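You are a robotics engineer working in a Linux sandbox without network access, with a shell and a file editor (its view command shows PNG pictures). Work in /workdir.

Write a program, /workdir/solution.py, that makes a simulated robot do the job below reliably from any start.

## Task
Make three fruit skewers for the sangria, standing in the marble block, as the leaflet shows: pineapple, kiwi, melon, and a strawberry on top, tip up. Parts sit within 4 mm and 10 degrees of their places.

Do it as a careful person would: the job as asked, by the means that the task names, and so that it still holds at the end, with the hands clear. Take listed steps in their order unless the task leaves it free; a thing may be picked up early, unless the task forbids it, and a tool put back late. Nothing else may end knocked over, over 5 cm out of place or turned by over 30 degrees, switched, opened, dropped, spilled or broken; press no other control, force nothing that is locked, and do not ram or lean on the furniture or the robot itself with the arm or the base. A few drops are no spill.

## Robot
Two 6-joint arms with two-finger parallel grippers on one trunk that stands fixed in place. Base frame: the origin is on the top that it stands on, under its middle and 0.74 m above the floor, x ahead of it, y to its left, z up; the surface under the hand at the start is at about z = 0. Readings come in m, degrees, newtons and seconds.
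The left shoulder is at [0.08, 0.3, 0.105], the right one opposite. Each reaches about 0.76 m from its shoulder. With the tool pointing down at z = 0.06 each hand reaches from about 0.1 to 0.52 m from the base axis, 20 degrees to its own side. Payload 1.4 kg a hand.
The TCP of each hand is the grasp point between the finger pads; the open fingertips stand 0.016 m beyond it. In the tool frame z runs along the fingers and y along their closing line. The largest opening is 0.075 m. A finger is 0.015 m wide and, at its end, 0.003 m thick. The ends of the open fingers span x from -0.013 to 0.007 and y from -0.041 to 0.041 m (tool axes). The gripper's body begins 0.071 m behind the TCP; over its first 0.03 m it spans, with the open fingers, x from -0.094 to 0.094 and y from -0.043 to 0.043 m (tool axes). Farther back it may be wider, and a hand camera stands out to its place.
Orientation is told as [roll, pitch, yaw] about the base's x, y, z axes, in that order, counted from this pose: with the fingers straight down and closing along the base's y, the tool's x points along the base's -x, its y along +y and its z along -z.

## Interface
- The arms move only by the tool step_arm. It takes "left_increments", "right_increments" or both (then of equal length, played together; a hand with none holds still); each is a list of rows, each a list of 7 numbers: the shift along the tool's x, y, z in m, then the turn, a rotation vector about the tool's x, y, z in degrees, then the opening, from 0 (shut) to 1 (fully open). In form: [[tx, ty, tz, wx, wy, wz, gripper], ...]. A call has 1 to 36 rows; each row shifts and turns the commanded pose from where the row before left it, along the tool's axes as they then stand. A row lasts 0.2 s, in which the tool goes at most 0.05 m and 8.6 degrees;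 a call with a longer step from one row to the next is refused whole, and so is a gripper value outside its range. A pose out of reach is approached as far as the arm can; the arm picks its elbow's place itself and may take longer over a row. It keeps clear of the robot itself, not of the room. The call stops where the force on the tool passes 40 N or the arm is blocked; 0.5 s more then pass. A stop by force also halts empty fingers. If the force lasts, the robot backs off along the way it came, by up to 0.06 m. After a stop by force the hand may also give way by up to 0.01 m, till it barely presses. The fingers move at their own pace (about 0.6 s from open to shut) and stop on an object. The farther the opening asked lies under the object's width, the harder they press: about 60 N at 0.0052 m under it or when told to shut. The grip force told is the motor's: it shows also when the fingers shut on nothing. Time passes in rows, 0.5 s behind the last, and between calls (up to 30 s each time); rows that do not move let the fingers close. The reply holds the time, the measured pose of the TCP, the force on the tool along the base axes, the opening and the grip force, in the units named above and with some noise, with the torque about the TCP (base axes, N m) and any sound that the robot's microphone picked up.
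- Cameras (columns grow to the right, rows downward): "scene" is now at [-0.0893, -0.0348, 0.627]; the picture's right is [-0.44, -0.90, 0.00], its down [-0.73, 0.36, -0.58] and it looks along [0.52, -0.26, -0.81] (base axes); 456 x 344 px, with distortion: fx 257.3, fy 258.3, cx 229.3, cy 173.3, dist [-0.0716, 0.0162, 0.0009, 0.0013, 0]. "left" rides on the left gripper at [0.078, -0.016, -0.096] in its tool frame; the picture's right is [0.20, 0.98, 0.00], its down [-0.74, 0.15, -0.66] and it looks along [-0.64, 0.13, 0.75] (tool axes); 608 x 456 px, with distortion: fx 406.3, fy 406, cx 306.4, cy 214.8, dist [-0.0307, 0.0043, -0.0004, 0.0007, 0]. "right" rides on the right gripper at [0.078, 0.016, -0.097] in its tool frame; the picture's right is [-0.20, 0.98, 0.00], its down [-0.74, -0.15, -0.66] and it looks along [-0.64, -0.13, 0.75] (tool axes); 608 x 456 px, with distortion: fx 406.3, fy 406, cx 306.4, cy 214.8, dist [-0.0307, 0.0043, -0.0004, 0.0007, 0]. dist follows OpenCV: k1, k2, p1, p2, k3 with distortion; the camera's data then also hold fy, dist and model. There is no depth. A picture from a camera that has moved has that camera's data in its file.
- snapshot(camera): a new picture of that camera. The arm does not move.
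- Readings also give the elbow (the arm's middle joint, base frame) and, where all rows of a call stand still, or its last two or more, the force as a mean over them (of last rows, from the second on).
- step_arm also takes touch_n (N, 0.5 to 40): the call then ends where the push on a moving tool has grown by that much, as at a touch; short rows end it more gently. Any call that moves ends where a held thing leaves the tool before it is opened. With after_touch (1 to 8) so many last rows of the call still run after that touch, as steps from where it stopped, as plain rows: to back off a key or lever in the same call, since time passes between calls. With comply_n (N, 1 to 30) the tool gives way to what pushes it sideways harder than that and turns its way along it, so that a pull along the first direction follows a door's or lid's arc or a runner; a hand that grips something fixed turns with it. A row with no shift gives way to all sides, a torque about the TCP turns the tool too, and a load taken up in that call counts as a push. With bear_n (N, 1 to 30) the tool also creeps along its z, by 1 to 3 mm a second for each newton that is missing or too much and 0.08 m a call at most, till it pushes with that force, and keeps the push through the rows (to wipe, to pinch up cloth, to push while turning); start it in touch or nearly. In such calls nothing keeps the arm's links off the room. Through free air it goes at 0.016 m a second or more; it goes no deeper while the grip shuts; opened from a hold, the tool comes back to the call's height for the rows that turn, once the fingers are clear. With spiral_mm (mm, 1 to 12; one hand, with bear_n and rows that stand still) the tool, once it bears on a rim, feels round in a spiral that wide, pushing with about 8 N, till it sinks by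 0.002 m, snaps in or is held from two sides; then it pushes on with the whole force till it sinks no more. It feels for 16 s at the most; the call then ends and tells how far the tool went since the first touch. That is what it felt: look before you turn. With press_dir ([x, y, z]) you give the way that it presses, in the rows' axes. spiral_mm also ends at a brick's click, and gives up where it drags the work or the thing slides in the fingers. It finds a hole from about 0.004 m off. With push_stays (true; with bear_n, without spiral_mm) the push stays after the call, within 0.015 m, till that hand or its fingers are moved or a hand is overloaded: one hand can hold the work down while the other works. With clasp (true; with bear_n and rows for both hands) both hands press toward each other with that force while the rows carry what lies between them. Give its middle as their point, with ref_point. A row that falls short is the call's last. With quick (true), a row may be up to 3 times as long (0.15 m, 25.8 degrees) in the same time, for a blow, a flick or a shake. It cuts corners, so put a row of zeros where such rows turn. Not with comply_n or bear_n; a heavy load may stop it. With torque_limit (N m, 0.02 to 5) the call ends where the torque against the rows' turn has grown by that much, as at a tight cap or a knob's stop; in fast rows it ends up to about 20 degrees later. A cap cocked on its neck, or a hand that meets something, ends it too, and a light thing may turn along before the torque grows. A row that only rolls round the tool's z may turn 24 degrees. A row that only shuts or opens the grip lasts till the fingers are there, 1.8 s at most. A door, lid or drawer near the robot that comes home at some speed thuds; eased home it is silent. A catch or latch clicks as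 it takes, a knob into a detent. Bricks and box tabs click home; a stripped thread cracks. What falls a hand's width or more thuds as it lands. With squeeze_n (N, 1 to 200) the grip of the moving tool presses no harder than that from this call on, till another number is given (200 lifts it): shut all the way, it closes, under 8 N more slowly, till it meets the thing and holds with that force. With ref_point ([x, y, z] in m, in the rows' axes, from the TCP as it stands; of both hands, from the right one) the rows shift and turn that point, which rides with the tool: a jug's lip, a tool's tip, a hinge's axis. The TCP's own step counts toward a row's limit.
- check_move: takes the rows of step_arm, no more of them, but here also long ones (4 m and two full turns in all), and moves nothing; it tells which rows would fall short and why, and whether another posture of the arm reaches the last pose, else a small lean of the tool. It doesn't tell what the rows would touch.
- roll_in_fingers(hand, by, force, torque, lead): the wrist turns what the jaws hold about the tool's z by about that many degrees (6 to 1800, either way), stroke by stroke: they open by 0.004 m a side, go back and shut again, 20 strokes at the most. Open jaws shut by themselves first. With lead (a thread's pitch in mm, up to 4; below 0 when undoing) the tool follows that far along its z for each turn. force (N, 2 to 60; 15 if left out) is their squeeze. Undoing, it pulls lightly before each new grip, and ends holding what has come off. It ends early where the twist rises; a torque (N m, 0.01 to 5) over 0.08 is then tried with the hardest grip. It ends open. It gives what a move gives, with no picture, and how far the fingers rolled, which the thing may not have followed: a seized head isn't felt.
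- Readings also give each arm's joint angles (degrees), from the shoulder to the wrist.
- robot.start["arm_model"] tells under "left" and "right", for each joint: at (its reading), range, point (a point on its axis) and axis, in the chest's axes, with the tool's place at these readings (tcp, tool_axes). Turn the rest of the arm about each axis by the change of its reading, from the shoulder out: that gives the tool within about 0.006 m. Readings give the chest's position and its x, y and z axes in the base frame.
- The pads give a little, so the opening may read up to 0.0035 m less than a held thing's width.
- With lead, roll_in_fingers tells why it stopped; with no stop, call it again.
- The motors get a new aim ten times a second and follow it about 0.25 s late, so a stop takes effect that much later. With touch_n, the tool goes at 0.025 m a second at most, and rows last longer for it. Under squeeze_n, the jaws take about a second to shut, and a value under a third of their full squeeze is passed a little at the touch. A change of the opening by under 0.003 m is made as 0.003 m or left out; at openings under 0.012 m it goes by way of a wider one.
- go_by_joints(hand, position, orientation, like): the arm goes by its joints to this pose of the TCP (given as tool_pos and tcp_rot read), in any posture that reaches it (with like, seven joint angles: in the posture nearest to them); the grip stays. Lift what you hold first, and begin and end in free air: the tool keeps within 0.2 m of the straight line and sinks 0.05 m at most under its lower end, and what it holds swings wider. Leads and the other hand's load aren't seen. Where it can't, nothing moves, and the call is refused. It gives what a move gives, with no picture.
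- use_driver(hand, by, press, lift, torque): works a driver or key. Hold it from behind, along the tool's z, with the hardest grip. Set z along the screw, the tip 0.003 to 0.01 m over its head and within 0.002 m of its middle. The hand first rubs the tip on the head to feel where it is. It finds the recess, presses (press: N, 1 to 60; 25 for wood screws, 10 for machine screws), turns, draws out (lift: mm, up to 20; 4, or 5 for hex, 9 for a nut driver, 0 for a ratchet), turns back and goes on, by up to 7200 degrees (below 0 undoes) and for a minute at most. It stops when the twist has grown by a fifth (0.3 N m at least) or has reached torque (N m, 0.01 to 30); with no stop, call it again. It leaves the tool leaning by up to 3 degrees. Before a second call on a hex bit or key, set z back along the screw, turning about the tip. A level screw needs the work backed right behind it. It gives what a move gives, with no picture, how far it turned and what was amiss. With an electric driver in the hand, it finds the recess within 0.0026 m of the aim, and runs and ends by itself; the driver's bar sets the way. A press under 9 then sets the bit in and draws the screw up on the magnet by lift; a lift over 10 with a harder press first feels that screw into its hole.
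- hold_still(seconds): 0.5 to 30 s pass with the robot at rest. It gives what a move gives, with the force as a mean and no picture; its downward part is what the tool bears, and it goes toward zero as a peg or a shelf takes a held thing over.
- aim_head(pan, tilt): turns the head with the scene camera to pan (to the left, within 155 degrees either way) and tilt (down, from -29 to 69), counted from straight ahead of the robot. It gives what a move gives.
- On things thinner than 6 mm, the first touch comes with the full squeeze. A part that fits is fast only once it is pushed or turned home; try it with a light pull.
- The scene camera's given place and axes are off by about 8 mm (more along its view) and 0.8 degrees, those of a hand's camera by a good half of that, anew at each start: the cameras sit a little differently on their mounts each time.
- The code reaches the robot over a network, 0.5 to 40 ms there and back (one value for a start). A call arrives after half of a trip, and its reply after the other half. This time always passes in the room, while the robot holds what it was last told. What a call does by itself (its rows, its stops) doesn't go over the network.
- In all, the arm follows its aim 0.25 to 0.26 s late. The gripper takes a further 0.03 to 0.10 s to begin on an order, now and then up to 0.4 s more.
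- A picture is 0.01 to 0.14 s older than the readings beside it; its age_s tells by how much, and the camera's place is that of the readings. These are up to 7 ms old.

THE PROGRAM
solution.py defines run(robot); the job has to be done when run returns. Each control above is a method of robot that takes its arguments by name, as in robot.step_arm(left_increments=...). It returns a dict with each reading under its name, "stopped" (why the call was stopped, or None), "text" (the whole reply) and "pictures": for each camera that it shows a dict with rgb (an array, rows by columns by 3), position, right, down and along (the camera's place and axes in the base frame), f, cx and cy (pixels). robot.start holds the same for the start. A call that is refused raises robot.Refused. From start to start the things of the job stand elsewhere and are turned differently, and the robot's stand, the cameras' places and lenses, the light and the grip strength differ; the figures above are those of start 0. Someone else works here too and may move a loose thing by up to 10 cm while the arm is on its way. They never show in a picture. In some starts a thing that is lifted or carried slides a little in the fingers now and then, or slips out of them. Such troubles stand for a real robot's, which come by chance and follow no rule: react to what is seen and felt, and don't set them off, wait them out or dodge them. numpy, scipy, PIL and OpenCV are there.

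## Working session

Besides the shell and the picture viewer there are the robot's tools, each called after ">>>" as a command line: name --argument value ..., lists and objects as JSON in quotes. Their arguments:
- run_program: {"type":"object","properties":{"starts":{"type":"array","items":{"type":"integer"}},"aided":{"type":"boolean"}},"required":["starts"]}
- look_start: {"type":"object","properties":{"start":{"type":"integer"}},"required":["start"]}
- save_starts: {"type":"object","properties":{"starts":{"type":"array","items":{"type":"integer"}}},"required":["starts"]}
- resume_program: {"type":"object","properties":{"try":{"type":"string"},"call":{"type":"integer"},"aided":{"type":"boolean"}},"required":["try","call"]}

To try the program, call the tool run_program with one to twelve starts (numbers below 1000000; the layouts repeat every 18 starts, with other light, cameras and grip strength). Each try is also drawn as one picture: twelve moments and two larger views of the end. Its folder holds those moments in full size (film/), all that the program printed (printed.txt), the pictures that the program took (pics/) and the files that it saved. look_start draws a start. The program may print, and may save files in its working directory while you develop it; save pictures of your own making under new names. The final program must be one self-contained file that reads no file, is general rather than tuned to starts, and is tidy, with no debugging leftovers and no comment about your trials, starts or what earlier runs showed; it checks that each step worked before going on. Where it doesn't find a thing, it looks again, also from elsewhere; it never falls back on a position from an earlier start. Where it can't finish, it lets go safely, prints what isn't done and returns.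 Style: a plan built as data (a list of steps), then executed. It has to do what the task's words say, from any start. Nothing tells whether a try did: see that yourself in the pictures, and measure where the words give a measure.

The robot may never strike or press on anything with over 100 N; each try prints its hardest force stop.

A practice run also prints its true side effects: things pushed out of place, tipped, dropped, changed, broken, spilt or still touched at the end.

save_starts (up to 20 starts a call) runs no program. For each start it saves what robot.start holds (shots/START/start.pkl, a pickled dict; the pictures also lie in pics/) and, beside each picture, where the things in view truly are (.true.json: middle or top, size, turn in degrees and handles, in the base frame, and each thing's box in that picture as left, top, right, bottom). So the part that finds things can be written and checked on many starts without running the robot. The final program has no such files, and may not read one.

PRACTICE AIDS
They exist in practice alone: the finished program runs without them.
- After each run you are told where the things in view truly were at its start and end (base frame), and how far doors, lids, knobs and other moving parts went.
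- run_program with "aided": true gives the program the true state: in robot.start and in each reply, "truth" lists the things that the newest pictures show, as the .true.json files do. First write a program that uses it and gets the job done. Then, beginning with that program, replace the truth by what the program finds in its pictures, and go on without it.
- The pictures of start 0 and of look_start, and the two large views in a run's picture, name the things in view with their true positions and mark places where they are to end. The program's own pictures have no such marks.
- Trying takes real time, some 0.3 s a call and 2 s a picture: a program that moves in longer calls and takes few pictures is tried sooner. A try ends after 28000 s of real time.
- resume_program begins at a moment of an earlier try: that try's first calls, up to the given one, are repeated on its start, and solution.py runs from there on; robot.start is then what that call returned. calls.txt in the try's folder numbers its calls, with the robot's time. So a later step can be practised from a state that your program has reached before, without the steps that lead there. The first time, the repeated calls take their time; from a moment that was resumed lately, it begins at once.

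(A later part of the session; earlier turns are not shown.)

View /workdir/runs/026_start1017/film.png

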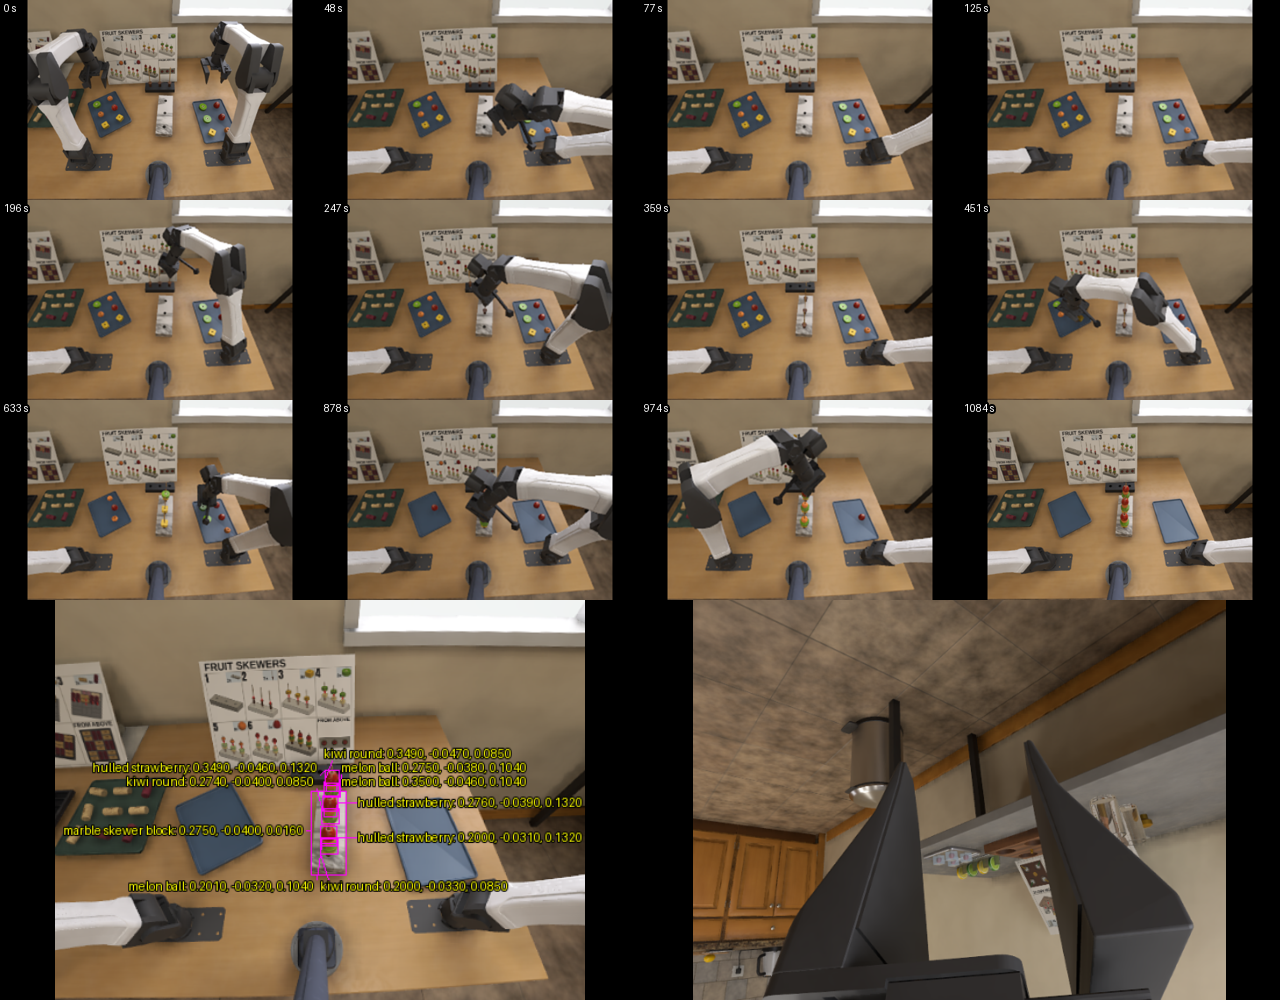

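```bash
cd /workdir && cp -r dev/src dev/src_v5 && cat dev/src/*.py > solution.py && wc solution.py && python3 -m py_compile solution.py && grep -nE "open\(|pickle|trace|truth|imwrite|start [0-9]|import " solution.py; ls dev/src
```

```text
 1791 10943 90469 solution.py
11:from collections import namedtuple
12:from contextlib import suppress
13:from functools import lru_cache
14:from itertools import cycle, product
16:import cv2
17:import numpy as np
18:from scipy.optimize import linear_sum_assignment
19:from scipy.spatial import ConvexHull
20:from scipy.spatial.distance import cdist
21:from scipy.spatial.transform import Rotation
77:    return axis / sine * np.arctan2(sine, np.trace(R, axis1=-2, axis2=-1)[..., None] - 1)
455:        reach = float(np.sqrt(np.trace(stiffness)))
884:    def open(self, width):
892:        self.open(width)
1212:        return np.trace(jacobian @ self.belief.cov @ jacobian.T) > (6 * MM) ** 2
1504:        arm.open(self.opening_for(shape))
1517:            arm.open(self.opening_for(shape))
1655:            arm.open(self.opening_for(top.shape))
00_head.py
10_belief.py
20_shapes.py
30_vision.py
35_topview.py
40_arm.py
50_space.py
60_scene.py
70_job.py
```

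```bash
cd /workdir && sed -n 1,520p solution.py
```

```text
"""Three fruit skewers, standing in the marble block.

The arms are soft and their readings are a few degrees off, so everything rests on the cameras:
  Belief   one Kalman filter over the arms' errors, the cameras' mounts and the poses of all things
  Picture  finds the outline of a known shape and hands what it measured to the belief
  Arm      kinematics, and moves that allow for the joints' friction
  Space    clearances and collision-free routes
  Job      the plan (a list of steps) and the skills that carry each step out and check it
Lengths are in metres and angles in radians, unless MM or DEG says otherwise.
"""
from collections import namedtuple
from contextlib import suppress
from functools import lru_cache
from itertools import cycle, product

import cv2
import numpy as np
from scipy.optimize import linear_sum_assignment
from scipy.spatial import ConvexHull
from scipy.spatial.distance import cdist
from scipy.spatial.transform import Rotation

MM, DEG = 1e-3, np.pi / 180
UP = np.array([0.0, 0.0, 1.0])
norm = np.linalg.norm


class Trouble(Exception):
    """A step did not work; it may be tried again from the state that is left."""


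class NoWay(Trouble):
    """An arm cannot get to a pose."""


class Blocked(Trouble):
    """A step cannot be begun."""


class Unseen(Trouble):
    """A thing is not where it was thought to be."""

    def __init__(self, thing):
        super().__init__(f'the {thing.shape.name} is not where it was thought to be')
        self.thing = thing


# ---------------------------------------------------------------- geometry

def rigid(matrix, shift):
    """Pose(s) from rotation matrices and positions."""
    shift = np.asarray(shift, float)
    out = np.zeros(np.broadcast_shapes(matrix.shape[:-2], shift.shape[:-1]) + (4, 4))
    out[..., :3, :3], out[..., :3, 3], out[..., 3, 3] = matrix, shift, 1
    return out


def pose(shift=(0, 0, 0), turn=(0.0, 0.0, 0.0)):
    """Pose(s) from positions and rotation vectors."""
    return rigid(Rotation.from_rotvec(turn).as_matrix(), shift)


def inverse(T):
    back = np.swapaxes(T[..., :3, :3], -1, -2)
    return rigid(back, -(back @ T[..., :3, 3:])[..., 0])


def carry(T, points):
    """Points of a frame, seen from outside it."""
    return np.asarray(points, float) @ np.swapaxes(T[..., :3, :3], -1, -2) + (
        T[..., None, :3, 3] if T.ndim > 2 else T[:3, 3])


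def rotation_vector(R):
    axis = (R - np.swapaxes(R, -1, -2))[..., (2, 0, 1), (1, 2, 0)] + 1e-14
    sine = norm(axis, axis=-1, keepdims=True)
    return axis / sine * np.arctan2(sine, np.trace(R, axis1=-2, axis2=-1)[..., None] - 1)


def change(A, B):
    """Shift and rotation vector that lead from A to B, in A's axes."""
    step = inverse(A) @ B
    return np.concatenate([step[..., :3, 3], rotation_vector(step[..., :3, :3])], -1)


def adjoint(T):
    """Turns a small (shift, turn) in T's axes into one in the outer axes."""
    R = T[:3, :3]
    return np.block([[R, np.cross(T[:3, 3], R.T).T], [np.zeros((3, 3)), R]])


def square_up(columns):
    left, _, right = np.linalg.svd(np.array(columns, float).T)
    return left @ right


def pointing(yaw, tilt):
    """Tool axes with the fingers leaning from straight down toward the heading yaw."""
    angles = np.stack(np.broadcast_arrays(yaw, -np.asarray(tilt)), -1)
    return Rotation.from_euler('ZY', angles).as_matrix() @ np.diag([-1.0, 1.0, -1.0])


def heading(vector):
    return np.arctan2(vector[..., 1], vector[..., 0])


def wrap(angle, period=2 * np.pi):
    return (angle + period / 2) % period - period / 2


def lean(T):
    return np.arccos(np.clip(T[2, 2], -1, 1))


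def spread(x, y, z, roll, pitch, yaw):
    """Covariance of a pose, from standard deviations in mm and degrees."""
    return np.diag([x * MM, y * MM, z * MM, roll * DEG, pitch * DEG, yaw * DEG]) ** 2


# ---------------------------------------------------------------- belief

class Belief:
    """Joint covariance of all members; each member keeps its own mean and owns six numbers."""

    def __init__(self):
        self.members, self.cov = [], np.zeros((0, 0))

    def admit(self, member):
        self.members.append(member)
        self.cov = np.pad(self.cov, (0, 6))
        return slice(len(self.cov) - 6, len(self.cov))

    def update(self, jacobian, information, error):
        """Take in that jacobian @ state was measured as error, with the given information matrix."""
        across = self.cov @ jacobian.T
        gain = across @ np.linalg.solve(np.eye(len(error)) + information @ jacobian @ across, information)
        self.cov -= gain @ across.T
        self.cov = (self.cov + self.cov.T) / 2
        step = gain @ error
        for member in self.members:
            member.correct(step[member.slot])


class Unknown:
    """Six uncertain numbers; doubt is their covariance as long as nothing has been learnt about them."""

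    def __init__(self, belief, value, doubt):
        self.belief, self.slot, self.value, self.doubt = belief, belief.admit(self), value, doubt
        self.forget(doubt)

    def forget(self, cov):
        """Keep the mean, but be no surer of it than cov."""
        self.belief.cov[self.slot] = self.belief.cov[:, self.slot] = 0
        self.loosen(cov)

    def loosen(self, cov):
        self.belief.cov[self.slot, self.slot] += cov

    def correct(self, step):
        self.value = self.value + step


class Frame(Unknown):
    """An uncertain pose (value) that rides on a parent, or stands in the room."""

    def __init__(self, belief, value, doubt, parent=None):
        super().__init__(belief, value, doubt)
        self.parent = parent

    def correct(self, step):
        if step.any():
            self.value = self.value @ pose(step[:3], step[3:])

    @property
    def pose(self):
        return self.parent.pose @ self.value if self.parent else self.value

    def twists(self):
        """How the pose moves in the room for each number of the belief."""
        out = self.parent.twists() if self.parent else np.zeros((6, len(self.belief.cov)))
        out[:, self.slot] += adjoint(self.pose)
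        return out

    def seen_from(self, other):
        """Jacobian of the pose relative to another frame, in this frame's axes."""
        return adjoint(inverse(self.pose)) @ (self.twists() - other.twists())

    def rides_on(self, other):
        return self.parent is other or isinstance(self.parent, Frame) and self.parent.rides_on(other)

    def put(self, value, doubt, parent=None):
        self.value, self.doubt, self.parent = value, doubt, parent
        self.forget(doubt)


# ---------------------------------------------------------------- shapes

class Solid:
    """A convex body."""

    def __init__(self, points):
        self.points = np.asarray(points, float)
        self.planes = np.unique(ConvexHull(self.points).equations.round(5), axis=0)
        self.centre = (self.points.min(0) + self.points.max(0)) / 2
        self.radius = norm(self.points - self.centre, axis=1).max()

    def distance(self, points):
        """Lower bound of the points' distance from the body, negative inside."""
        return (points @ self.planes[:, :3].T + self.planes[:, 3]).max(-1)

    def hides(self, eye, points, margin):
        """Which points lie behind or inside the body, grown by margin."""
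        near = self.planes[:, :3] @ eye + self.planes[:, 3] - margin
        slope = (points - eye) @ self.planes[:, :3].T
        crossing = -near / np.where(slope == 0, 1e-12, slope)
        enter = np.where(slope < 0, crossing, 0).max(1)
        return enter < np.where(slope >= 0, crossing, 1).min(1).clip(max=1)


def lathe(profile, at=(0, 0), flat=0, sides=48):
    """Points of rings (height, radius in mm) round a vertical axis; flat makes them rounded squares."""
    angle = (np.arange(sides) + 0.5) * 2 * np.pi / sides
    ring = np.stack([np.cos(angle), np.sin(angle)], 1)
    return np.vstack([np.c_[at + radius * ring + flat * np.sign(ring), np.full(sides, height)]
                      for height, radius in profile]) * MM


def box(xs, ys, zs):
    return np.array(list(product(xs, ys, zs)), float) * MM


# solids hide what lies behind them; drawn are convex point clouds whose outlines show in pictures;
# balls (x, y, z, radius) stand for the shape when routes are planned.
Shape = namedtuple('Shape', 'name solids drawn balls height width round')


def fruit_shape(name, profile, flat=0):
    height, width = profile[-1][0], 2 * (flat + max(radius for _, radius in profile))
    bores = [lathe([(level, BORE / 2)]) for level in (0, height)]
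    balls = [[*point, 9 * MM] for point in lathe([(height / 2, width / 2 - 7)], sides=8)]
    balls += [[0, 0, (height - 9) * MM, 10 * MM]]
    return Shape(name, [Solid(lathe(profile, flat=flat, sides=12))], [lathe(profile, flat=flat)] + bores,
                 np.array(balls), height * MM, width * MM, not flat)


def stand_shape(name, length, width, height, holes, bore):
    xs, ys = (-length / 2, length / 2), (-width / 2, width / 2)
    drawn = [box(np.linspace(*xs, 23), np.linspace(*ys, 8), [height])]
    drawn += [lathe([(height, bore / 2)], at=(x, 0)) for x in holes]
    grid = box(np.linspace(10 - length / 2, length / 2 - 10, 11),
               np.linspace(10 - width / 2, width / 2 - 10, round(width / 19)), [height - 14])
    return Shape(name, [Solid(box(xs, ys, (0, height)))], drawn, np.c_[grid, np.full(len(grid), 16 * MM)],
                 height * MM, width * MM, False)


def skewer_shape():
    parts = [[(0, 5.2), (3, 6.8), (46, 6.8)], [(45.1, 10.9), (48.1, 10.9)], [(48, 1.93), (152, 1.93), (160, 0.8)]]
    balls = [[0, 0, z, 2.5] for z in range(53, 159, 7)] + [[0, 0, 44, 11.5], [0, 0, 28, 8], [0, 0, 10, 8]]
    drawn = [lathe(part) for part in parts] + [lathe(parts[1][1:])]
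    return Shape('skewer', [Solid(lathe(part, sides=12)) for part in parts], drawn,
                 np.array(balls) * MM, 160 * MM, 3.6 * MM, True)


@lru_cache(maxsize=256)
def hand_shape(opening):
    """Fingers (opening in mm) and palm, in the tool's axes; the fingertips are drawn."""
    levels = [(15.1, -6.2, 0, 2.9), (-10.4, -27.8, 0.6, 7.2), (-55, -68, 3.7, 26), (-71, -94, 4, 29)]
    tips, solids = [], [box((-94, 12), (-50, 50), (-71, -101)), box((-6, 10), (-66, 66), (-64, -71))]
    for side in (1, -1):
        cuts = [box((back, 6), side * (opening / 2 + np.array(faces)), [z]) for z, back, *faces in levels]
        solids += [np.vstack(cuts[:2]), np.vstack(cuts[1:])]
        tips.append(np.vstack([*cuts[:2], (cuts[1] + cuts[2]).mean(0) / 2]))
    return Shape('hand', [Solid(points) for points in solids], tips, None, 0.05, 0, False)


BORE = 7.2
HOLES, SLOTS = (-75, 0, 75), (-55, 0, 55)
BLOCK = stand_shape('block', 220.3, 76.2, 32, HOLES, 14.8)
HOLDER = stand_shape('holder', 169.3, 55.4, 26.1, SLOTS, 17.1)
SKEWER = skewer_shape()
PINEAPPLE = fruit_shape('pineapple', [(0, 4.7), (0.8, 5.5), (18.1, 5.5), (18.9, 4.7)], flat=8.95)
KIWI = fruit_shape('kiwi', [(0, 19.1), (0.65, 19.7), (15.35, 19.7), (16, 19.1)])
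MELON = fruit_shape('melon', [(0, 9.3), (5, 13.1), (11.4, 14.4), (17.8, 13.1), (22.8, 9.3)])
STRAWBERRY = fruit_shape('strawberry', [(0, 11), (4, 14.9), (10, 16.3), (16, 15.2), (22, 13.4), (28, 10.3),
                                        (32.2, 6.5)])
FRUITS = (PINEAPPLE, KIWI, MELON, STRAWBERRY)
PARTS = (SKEWER, *FRUITS)
PLATE_FLOOR, SLOT_FLOOR, HOLE_FLOOR, COLLAR = 5 * MM, 6 * MM, 10 * MM, 48 * MM


class Thing(Frame):
    """A frame with a shape; its origin is the middle of its underside."""

    def __init__(self, belief, shape, value, doubt, parent=None):
        super().__init__(belief, value, doubt, parent)
        self.shape = shape

    def point(self, height):
        return carry(self.pose, height * UP)

    @property
    def squeezed(self):
        return isinstance(self.parent, Arm) and self.shape in FRUITS

    @property
    def looks(self):
        """The shape as it appears: fruit gives in a grip."""
        if not self.squeezed:
            return self.shape
        way, given = self.value[1, :3], max(1 - (self.parent.opening + 0.8 * MM) / self.shape.width, 0)
        press = np.eye(3) - given * np.outer(way, way)
        return self.shape._replace(solids=[Solid(solid.points @ press) for solid in self.shape.solids],
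                                   drawn=[cloud @ press for cloud in self.shape.drawn])

    @property
    def balls(self):
        return np.c_[carry(self.pose, self.shape.balls[:, :3]), self.shape.balls[:, 3]]


# ---------------------------------------------------------------- vision

# Hue, its tolerance (degrees), and the saturations between which a pixel begins to count.
PAINTS = {'pineapple': (-77, 11, 0.50, 0.9), 'kiwi': (-104, 15, 0.12, 0.4),
          'melon': (-48, 11, 0.47, 0.7), 'strawberry': (-8, 20, 0.25, 0.7), 'plate': (130, 25, 0.1, 0.25)}
GREY, TABLE = np.array([0.03, -0.04]), np.array([0.26, -0.42])

Outline = namedtuple('Outline', 'pixels normals flow whole')
Fit = namedtuple('Fit', 'pose information share edges paint')


def lookup(image, pixels):
    """Bilinear samples of an image at an (m, n, 2) array of pixels."""
    return cv2.remap(image, pixels.astype(np.float32), None, cv2.INTER_LINEAR)


def blur(image, sigma):
    return cv2.GaussianBlur(image, (0, 0), sigma)


def camera_pose(data):
    return rigid(square_up([data['right'], data['down'], data['along']]), data['position'])


class Lens:
    """What a camera, whose frame is eye, would see."""

    def __init__(self, data, eye):
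        self.eye, self.dist = eye, np.array(data.get('dist', np.zeros(5)), float)
        self.focal = np.array([data['f'], data.get('fy', data['f'])], float)
        self.middle = np.array([data['cx'], data['cy']], float)
        self.size = np.array(np.shape(data['rgb'])[1::-1])

    def project(self, points):
        """Pixels of points given in the camera's axes."""
        flat = points[..., :2] / points[..., 2:].clip(1e-3)
        x, y = flat[..., 0], flat[..., 1]
        k1, k2, p1, p2, k3 = self.dist
        rr = (x * x + y * y).clip(max=3)
        radial = 1 + rr * (k1 + rr * (k2 + rr * k3))
        bent = np.stack([x * radial + 2 * p1 * x * y + p2 * (rr + 2 * x * x),
                         y * radial + 2 * p2 * x * y + p1 * (rr + 2 * y * y)], -1)
        return bent * self.focal + self.middle

    def inside(self, pixels, border=4):
        return ((pixels > border) & (pixels < self.size - 1 - border)).all(-1)

    def outline(self, shape, place, blockers, spacing=3.0):
        """The visible outline of a shape at a place, and how its pixels flow when the shape moves."""
        view = inverse(self.eye.pose) @ place
        points, tangents = [np.zeros((0, 3))], [np.zeros((0, 3))]
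        for cloud in shape.drawn:
            seen = carry(view, cloud)
            ahead = seen[:, 2] > 0.45 * norm(seen, axis=1)
            cloud, seen = cloud[ahead], seen[ahead]
            if len(cloud) < 4:
                continue
            flat = seen[:, :2] / seen[:, 2:] * self.focal
            a = cv2.convexHull(flat.astype(np.float32), returnPoints=False).ravel()
            b = np.roll(a, -1)
            ends = np.r_[0, np.cumsum(norm(flat[b] - flat[a], axis=1))]
            step = np.clip(spacing, ends[-1] / 300, ends[-1] / 12)
            along = np.arange(step / 2, ends[-1], step)
            k = np.searchsorted(ends, along) - 1
            t, a, b = (along - ends[k]) / np.diff(ends)[k], a[k], b[k]
            t = t * seen[a, 2] / (t * seen[a, 2] + (1 - t) * seen[b, 2])
            tangents.append(cloud[b] - cloud[a])
            points.append(cloud[a] + t[:, None] * tangents[-1])
        points, tangents = np.vstack(points), np.vstack(tangents)
        pixels = self.project(carry(view, points))
        shown, eye = self.inside(pixels), inverse(view)[:3, 3]
        for solid in shape.solids:
            shown[shown] = ~solid.hides(eye, points[shown], -0.3 * MM)
        for solid, where in blockers:
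            relative = inverse(where) @ place
            shown[shown] = ~solid.hides(carry(relative, eye), carry(relative, points[shown]), 0.7 * MM)
        whole, points, pixels = len(points), points[shown], pixels[shown]
        nudged = self.project(carry(view, points[:, None] + 1e-5 * np.eye(3)))
        slide = np.swapaxes(nudged - pixels[:, None], 1, 2) / 1e-5
        along = np.einsum('nij,nj->ni', slide, tangents[shown])
        normals = along[:, ::-1] * (1, -1) / norm(along, axis=1, keepdims=True)
        flow = np.concatenate([slide, np.cross(points[:, None], slide)], 2)
        flow[..., 5] *= not shape.round
        return Outline(pixels, normals, flow, whole)

    def blockers(self, shape, place, things):
        """The solids of other things that may stand between the camera and the shape."""
        eye, hull = self.eye.pose[:3, 3], np.vstack([solid.points for solid in shape.solids])
        middle = (hull.min(0) + hull.max(0)) / 2
        ray, reach = carry(place, middle) - eye, norm(hull - middle, axis=1).max() + 0.02
        found = []
        for thing in things:
            where = thing.pose
            for solid in thing.shape.solids:
                offset = carry(where, solid.centre) - eye
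                nearest = ray * np.clip(offset @ ray / (ray @ ray), 0, 1)
                if norm(offset - nearest) < solid.radius + reach and solid.distance(carry(inverse(where), eye)) > MM:
                    found.append((solid, where))
        return found


class Picture(Lens):
    """What a camera saw."""

    def __init__(self, data, eye):
        super().__init__(data, eye)
        self.rgb = blur(np.asarray(data['rgb'], np.float32), 0.7)
        self.light = self.rgb.mean(2)
        logs = np.log(self.rgb + 8)
        self.chroma = logs[..., ::2] - logs[..., 1:2] - GREY.astype(np.float32)
        self.colour = (2 * self.rgb - self.light[..., None]) / np.float32(np.sqrt(3))
        dx, dy = (cv2.Sobel(self.colour, cv2.CV_32F, *order, scale=1 / 8) for order in ((1, 0), (0, 1)))
        doubled = np.stack([(dx * dx - dy * dy).sum(2), 2 * (dx * dy).sum(2)], -1)
        self.grain = doubled / (norm(doubled, axis=2) + (0.04 * (self.light + 30)) ** 2)[..., None]
        self.maps = {}

    def paint(self, name):
        """How much each pixel (0 to 1) has the colour of the named shape."""
        if name not in self.maps:
            self.maps[name] = np.zeros_like(self.light)
            if name in PAINTS:
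                hue, width, pale, full = PAINTS[name]
                off = wrap(heading(self.chroma) - hue * DEG) / (width * DEG)
                strength = ((norm(self.chroma, axis=2) - pale) / (full - pale)).clip(0, 1)
                self.maps[name] = (np.exp(-off ** 4 / 4) * strength).astype(np.float32)
        return self.maps[name]

    def search(self, shape, outline, cov, random):
        """The likeliest change of pose within cov, by annealing a swarm over edge and colour maps."""
        values, vectors = np.linalg.eigh(cov)
        root = vectors * np.sqrt(values.clip(0))
        pixels, normals, flow = (part[::1 + len(outline.pixels) // 110] for part in outline[:3])
        flow = flow @ root
        across = np.einsum('ni,nij->nj', normals, flow)
        stiffness = across.T @ across / len(across)
        reach = float(np.sqrt(np.trace(stiffness)))
        if reach < 0.8:
            return np.zeros(6)
        doubled = np.stack([normals[:, 0] ** 2 - normals[:, 1] ** 2, 2 * normals[:, 0] * normals[:, 1]], 1)
        swarm = random.normal(0, 1.4, (int(np.clip(150 * reach, 300, 3000)), 6))
        for level in [4] * (reach > 14) + [2] * (reach > 5) + [1, 1, 0.5]:
            if (shape.name, level) not in self.maps:
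                layers = np.dstack([self.grain, self.paint(shape.name)]).astype(np.float32)
                self.maps[shape.name, level] = blur(layers, level)
            layers = self.maps[shape.name, level]
            at = pixels + (swarm @ flow.reshape(-1, 6).T).reshape(len(swarm), -1, 2)
            score = (lookup(layers, at)[..., :2] * doubled).sum(2).mean(1)
            if shape.name in PAINTS:
                score += (lookup(layers, at - 3 * normals) - lookup(layers, at + 3 * normals))[..., 2].mean(1)
            best = swarm[np.argsort(0.004 * (swarm ** 2).sum(1) - score)[:40]]
            stride = np.linalg.cholesky(np.linalg.inv(stiffness / level ** 2 + 3 * np.eye(6)))
            swarm = np.vstack([best, np.repeat(best, 20, 0) + random.normal(size=(800, 6)) @ stride.T])
        return root @ best[0]

    def edges(self, outline, reach):
        """Offset of the nearest clear edge along each normal, and whether there is one."""
        steps = np.arange(-reach - 1, reach + 1.01, 0.5)
        at = outline.pixels[:, None] + steps[:, None] * outline.normals[:, None]
        profile = lookup(self.colour, at)
        slope = norm(profile[:, 2:] - profile[:, :-2], axis=2)
        left, peak, right = slope[:, :-2], slope[:, 1:-1], slope[:, 2:]
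        floor = 0.018 * (lookup(self.light, at)[:, 2:-2] + 30)
        nx, ny = outline.normals.T[..., None]
        grain = lookup(self.grain, at[:, 2:-2])
        square = grain[..., 0] * (nx * nx - ny * ny) + grain[..., 1] * 2 * nx * ny > 0.5 * norm(grain, axis=2)
        worth = np.sqrt(peak) * np.exp(-(steps[2:-2] / reach) ** 2)
        worth *= (peak >= left) & (peak >= right) & (peak > floor) & square
        pick = np.arange(len(worth)), worth.argmax(1)
        bend = np.minimum(left - 2 * peak + right, -1e-6)[pick]
        return steps[2:-2][pick[1]] + 0.25 * ((left - right)[pick] / bend).clip(-1, 1), worth[pick] > 0

    def fit(self, shape, guess, cov, things, random):
        """Where the shape is near the guess, with the information that its edges give; None if it is hidden."""
        blockers = self.blockers(shape, guess, things)
        outline = self.outline(shape, guess, blockers)
        if len(outline.pixels) < 14:
            return None
        moved = self.search(shape, outline, cov, random)
        prior = np.diag([0] * 6 + [1 / 0.35 ** 2, 1 / 0.15 ** 2, 1 / 0.15 ** 2])
        prior[:6, :6] = np.linalg.inv(cov + spread(0.02, 0.02, 0.02, 0.02, 0.02, 0.02))
        state = np.r_[moved, 0, 0, 0]
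        for reach in (4, 3, 2.5):
            linear = state[:6].copy()
            place = guess @ pose(linear[:3], linear[3:])
            outline = self.outline(shape, place, blockers)
            if len(outline.pixels) < 14:
                return None
            offsets, found = self.edges(outline, reach)
            rows = np.c_[np.einsum('ni,nij->nj', outline.normals, outline.flow), np.ones(len(found)), outline.normals]
            offsets = offsets + rows[:, :6] @ linear
            for tolerance in (reach / 2, 1.0, 0.7, 0.6):
                weight = found / (1 + ((offsets - rows @ state) / tolerance) ** 2) / 0.7 ** 2
                data, pull = rows.T * weight @ rows, rows.T * weight @ offsets
                state = np.linalg.solve(data + prior, pull)
        matched = found & (abs(offsets - rows @ state) < 1)
        unbias = data[:6, 6:] @ np.linalg.inv(data[6:, 6:] + prior[6:, 6:])
        information, pull = data[:6, :6] - unbias @ data[6:, :6], pull[:6] - unbias @ pull[6:]
        error = np.linalg.solve(information + 1e-3 * prior[:6, :6], pull + 1e-3 * prior[:6, :6] @ state[:6])
        core = outline.pixels - 3 * outline.normals
        paint = lookup(self.paint(shape.name), core[None]).mean() if shape.name in PAINTS else 1.0
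        return Fit(guess @ pose(state[:3], state[3:6]), (information, error), matched.mean(), matched.sum(), paint)
```

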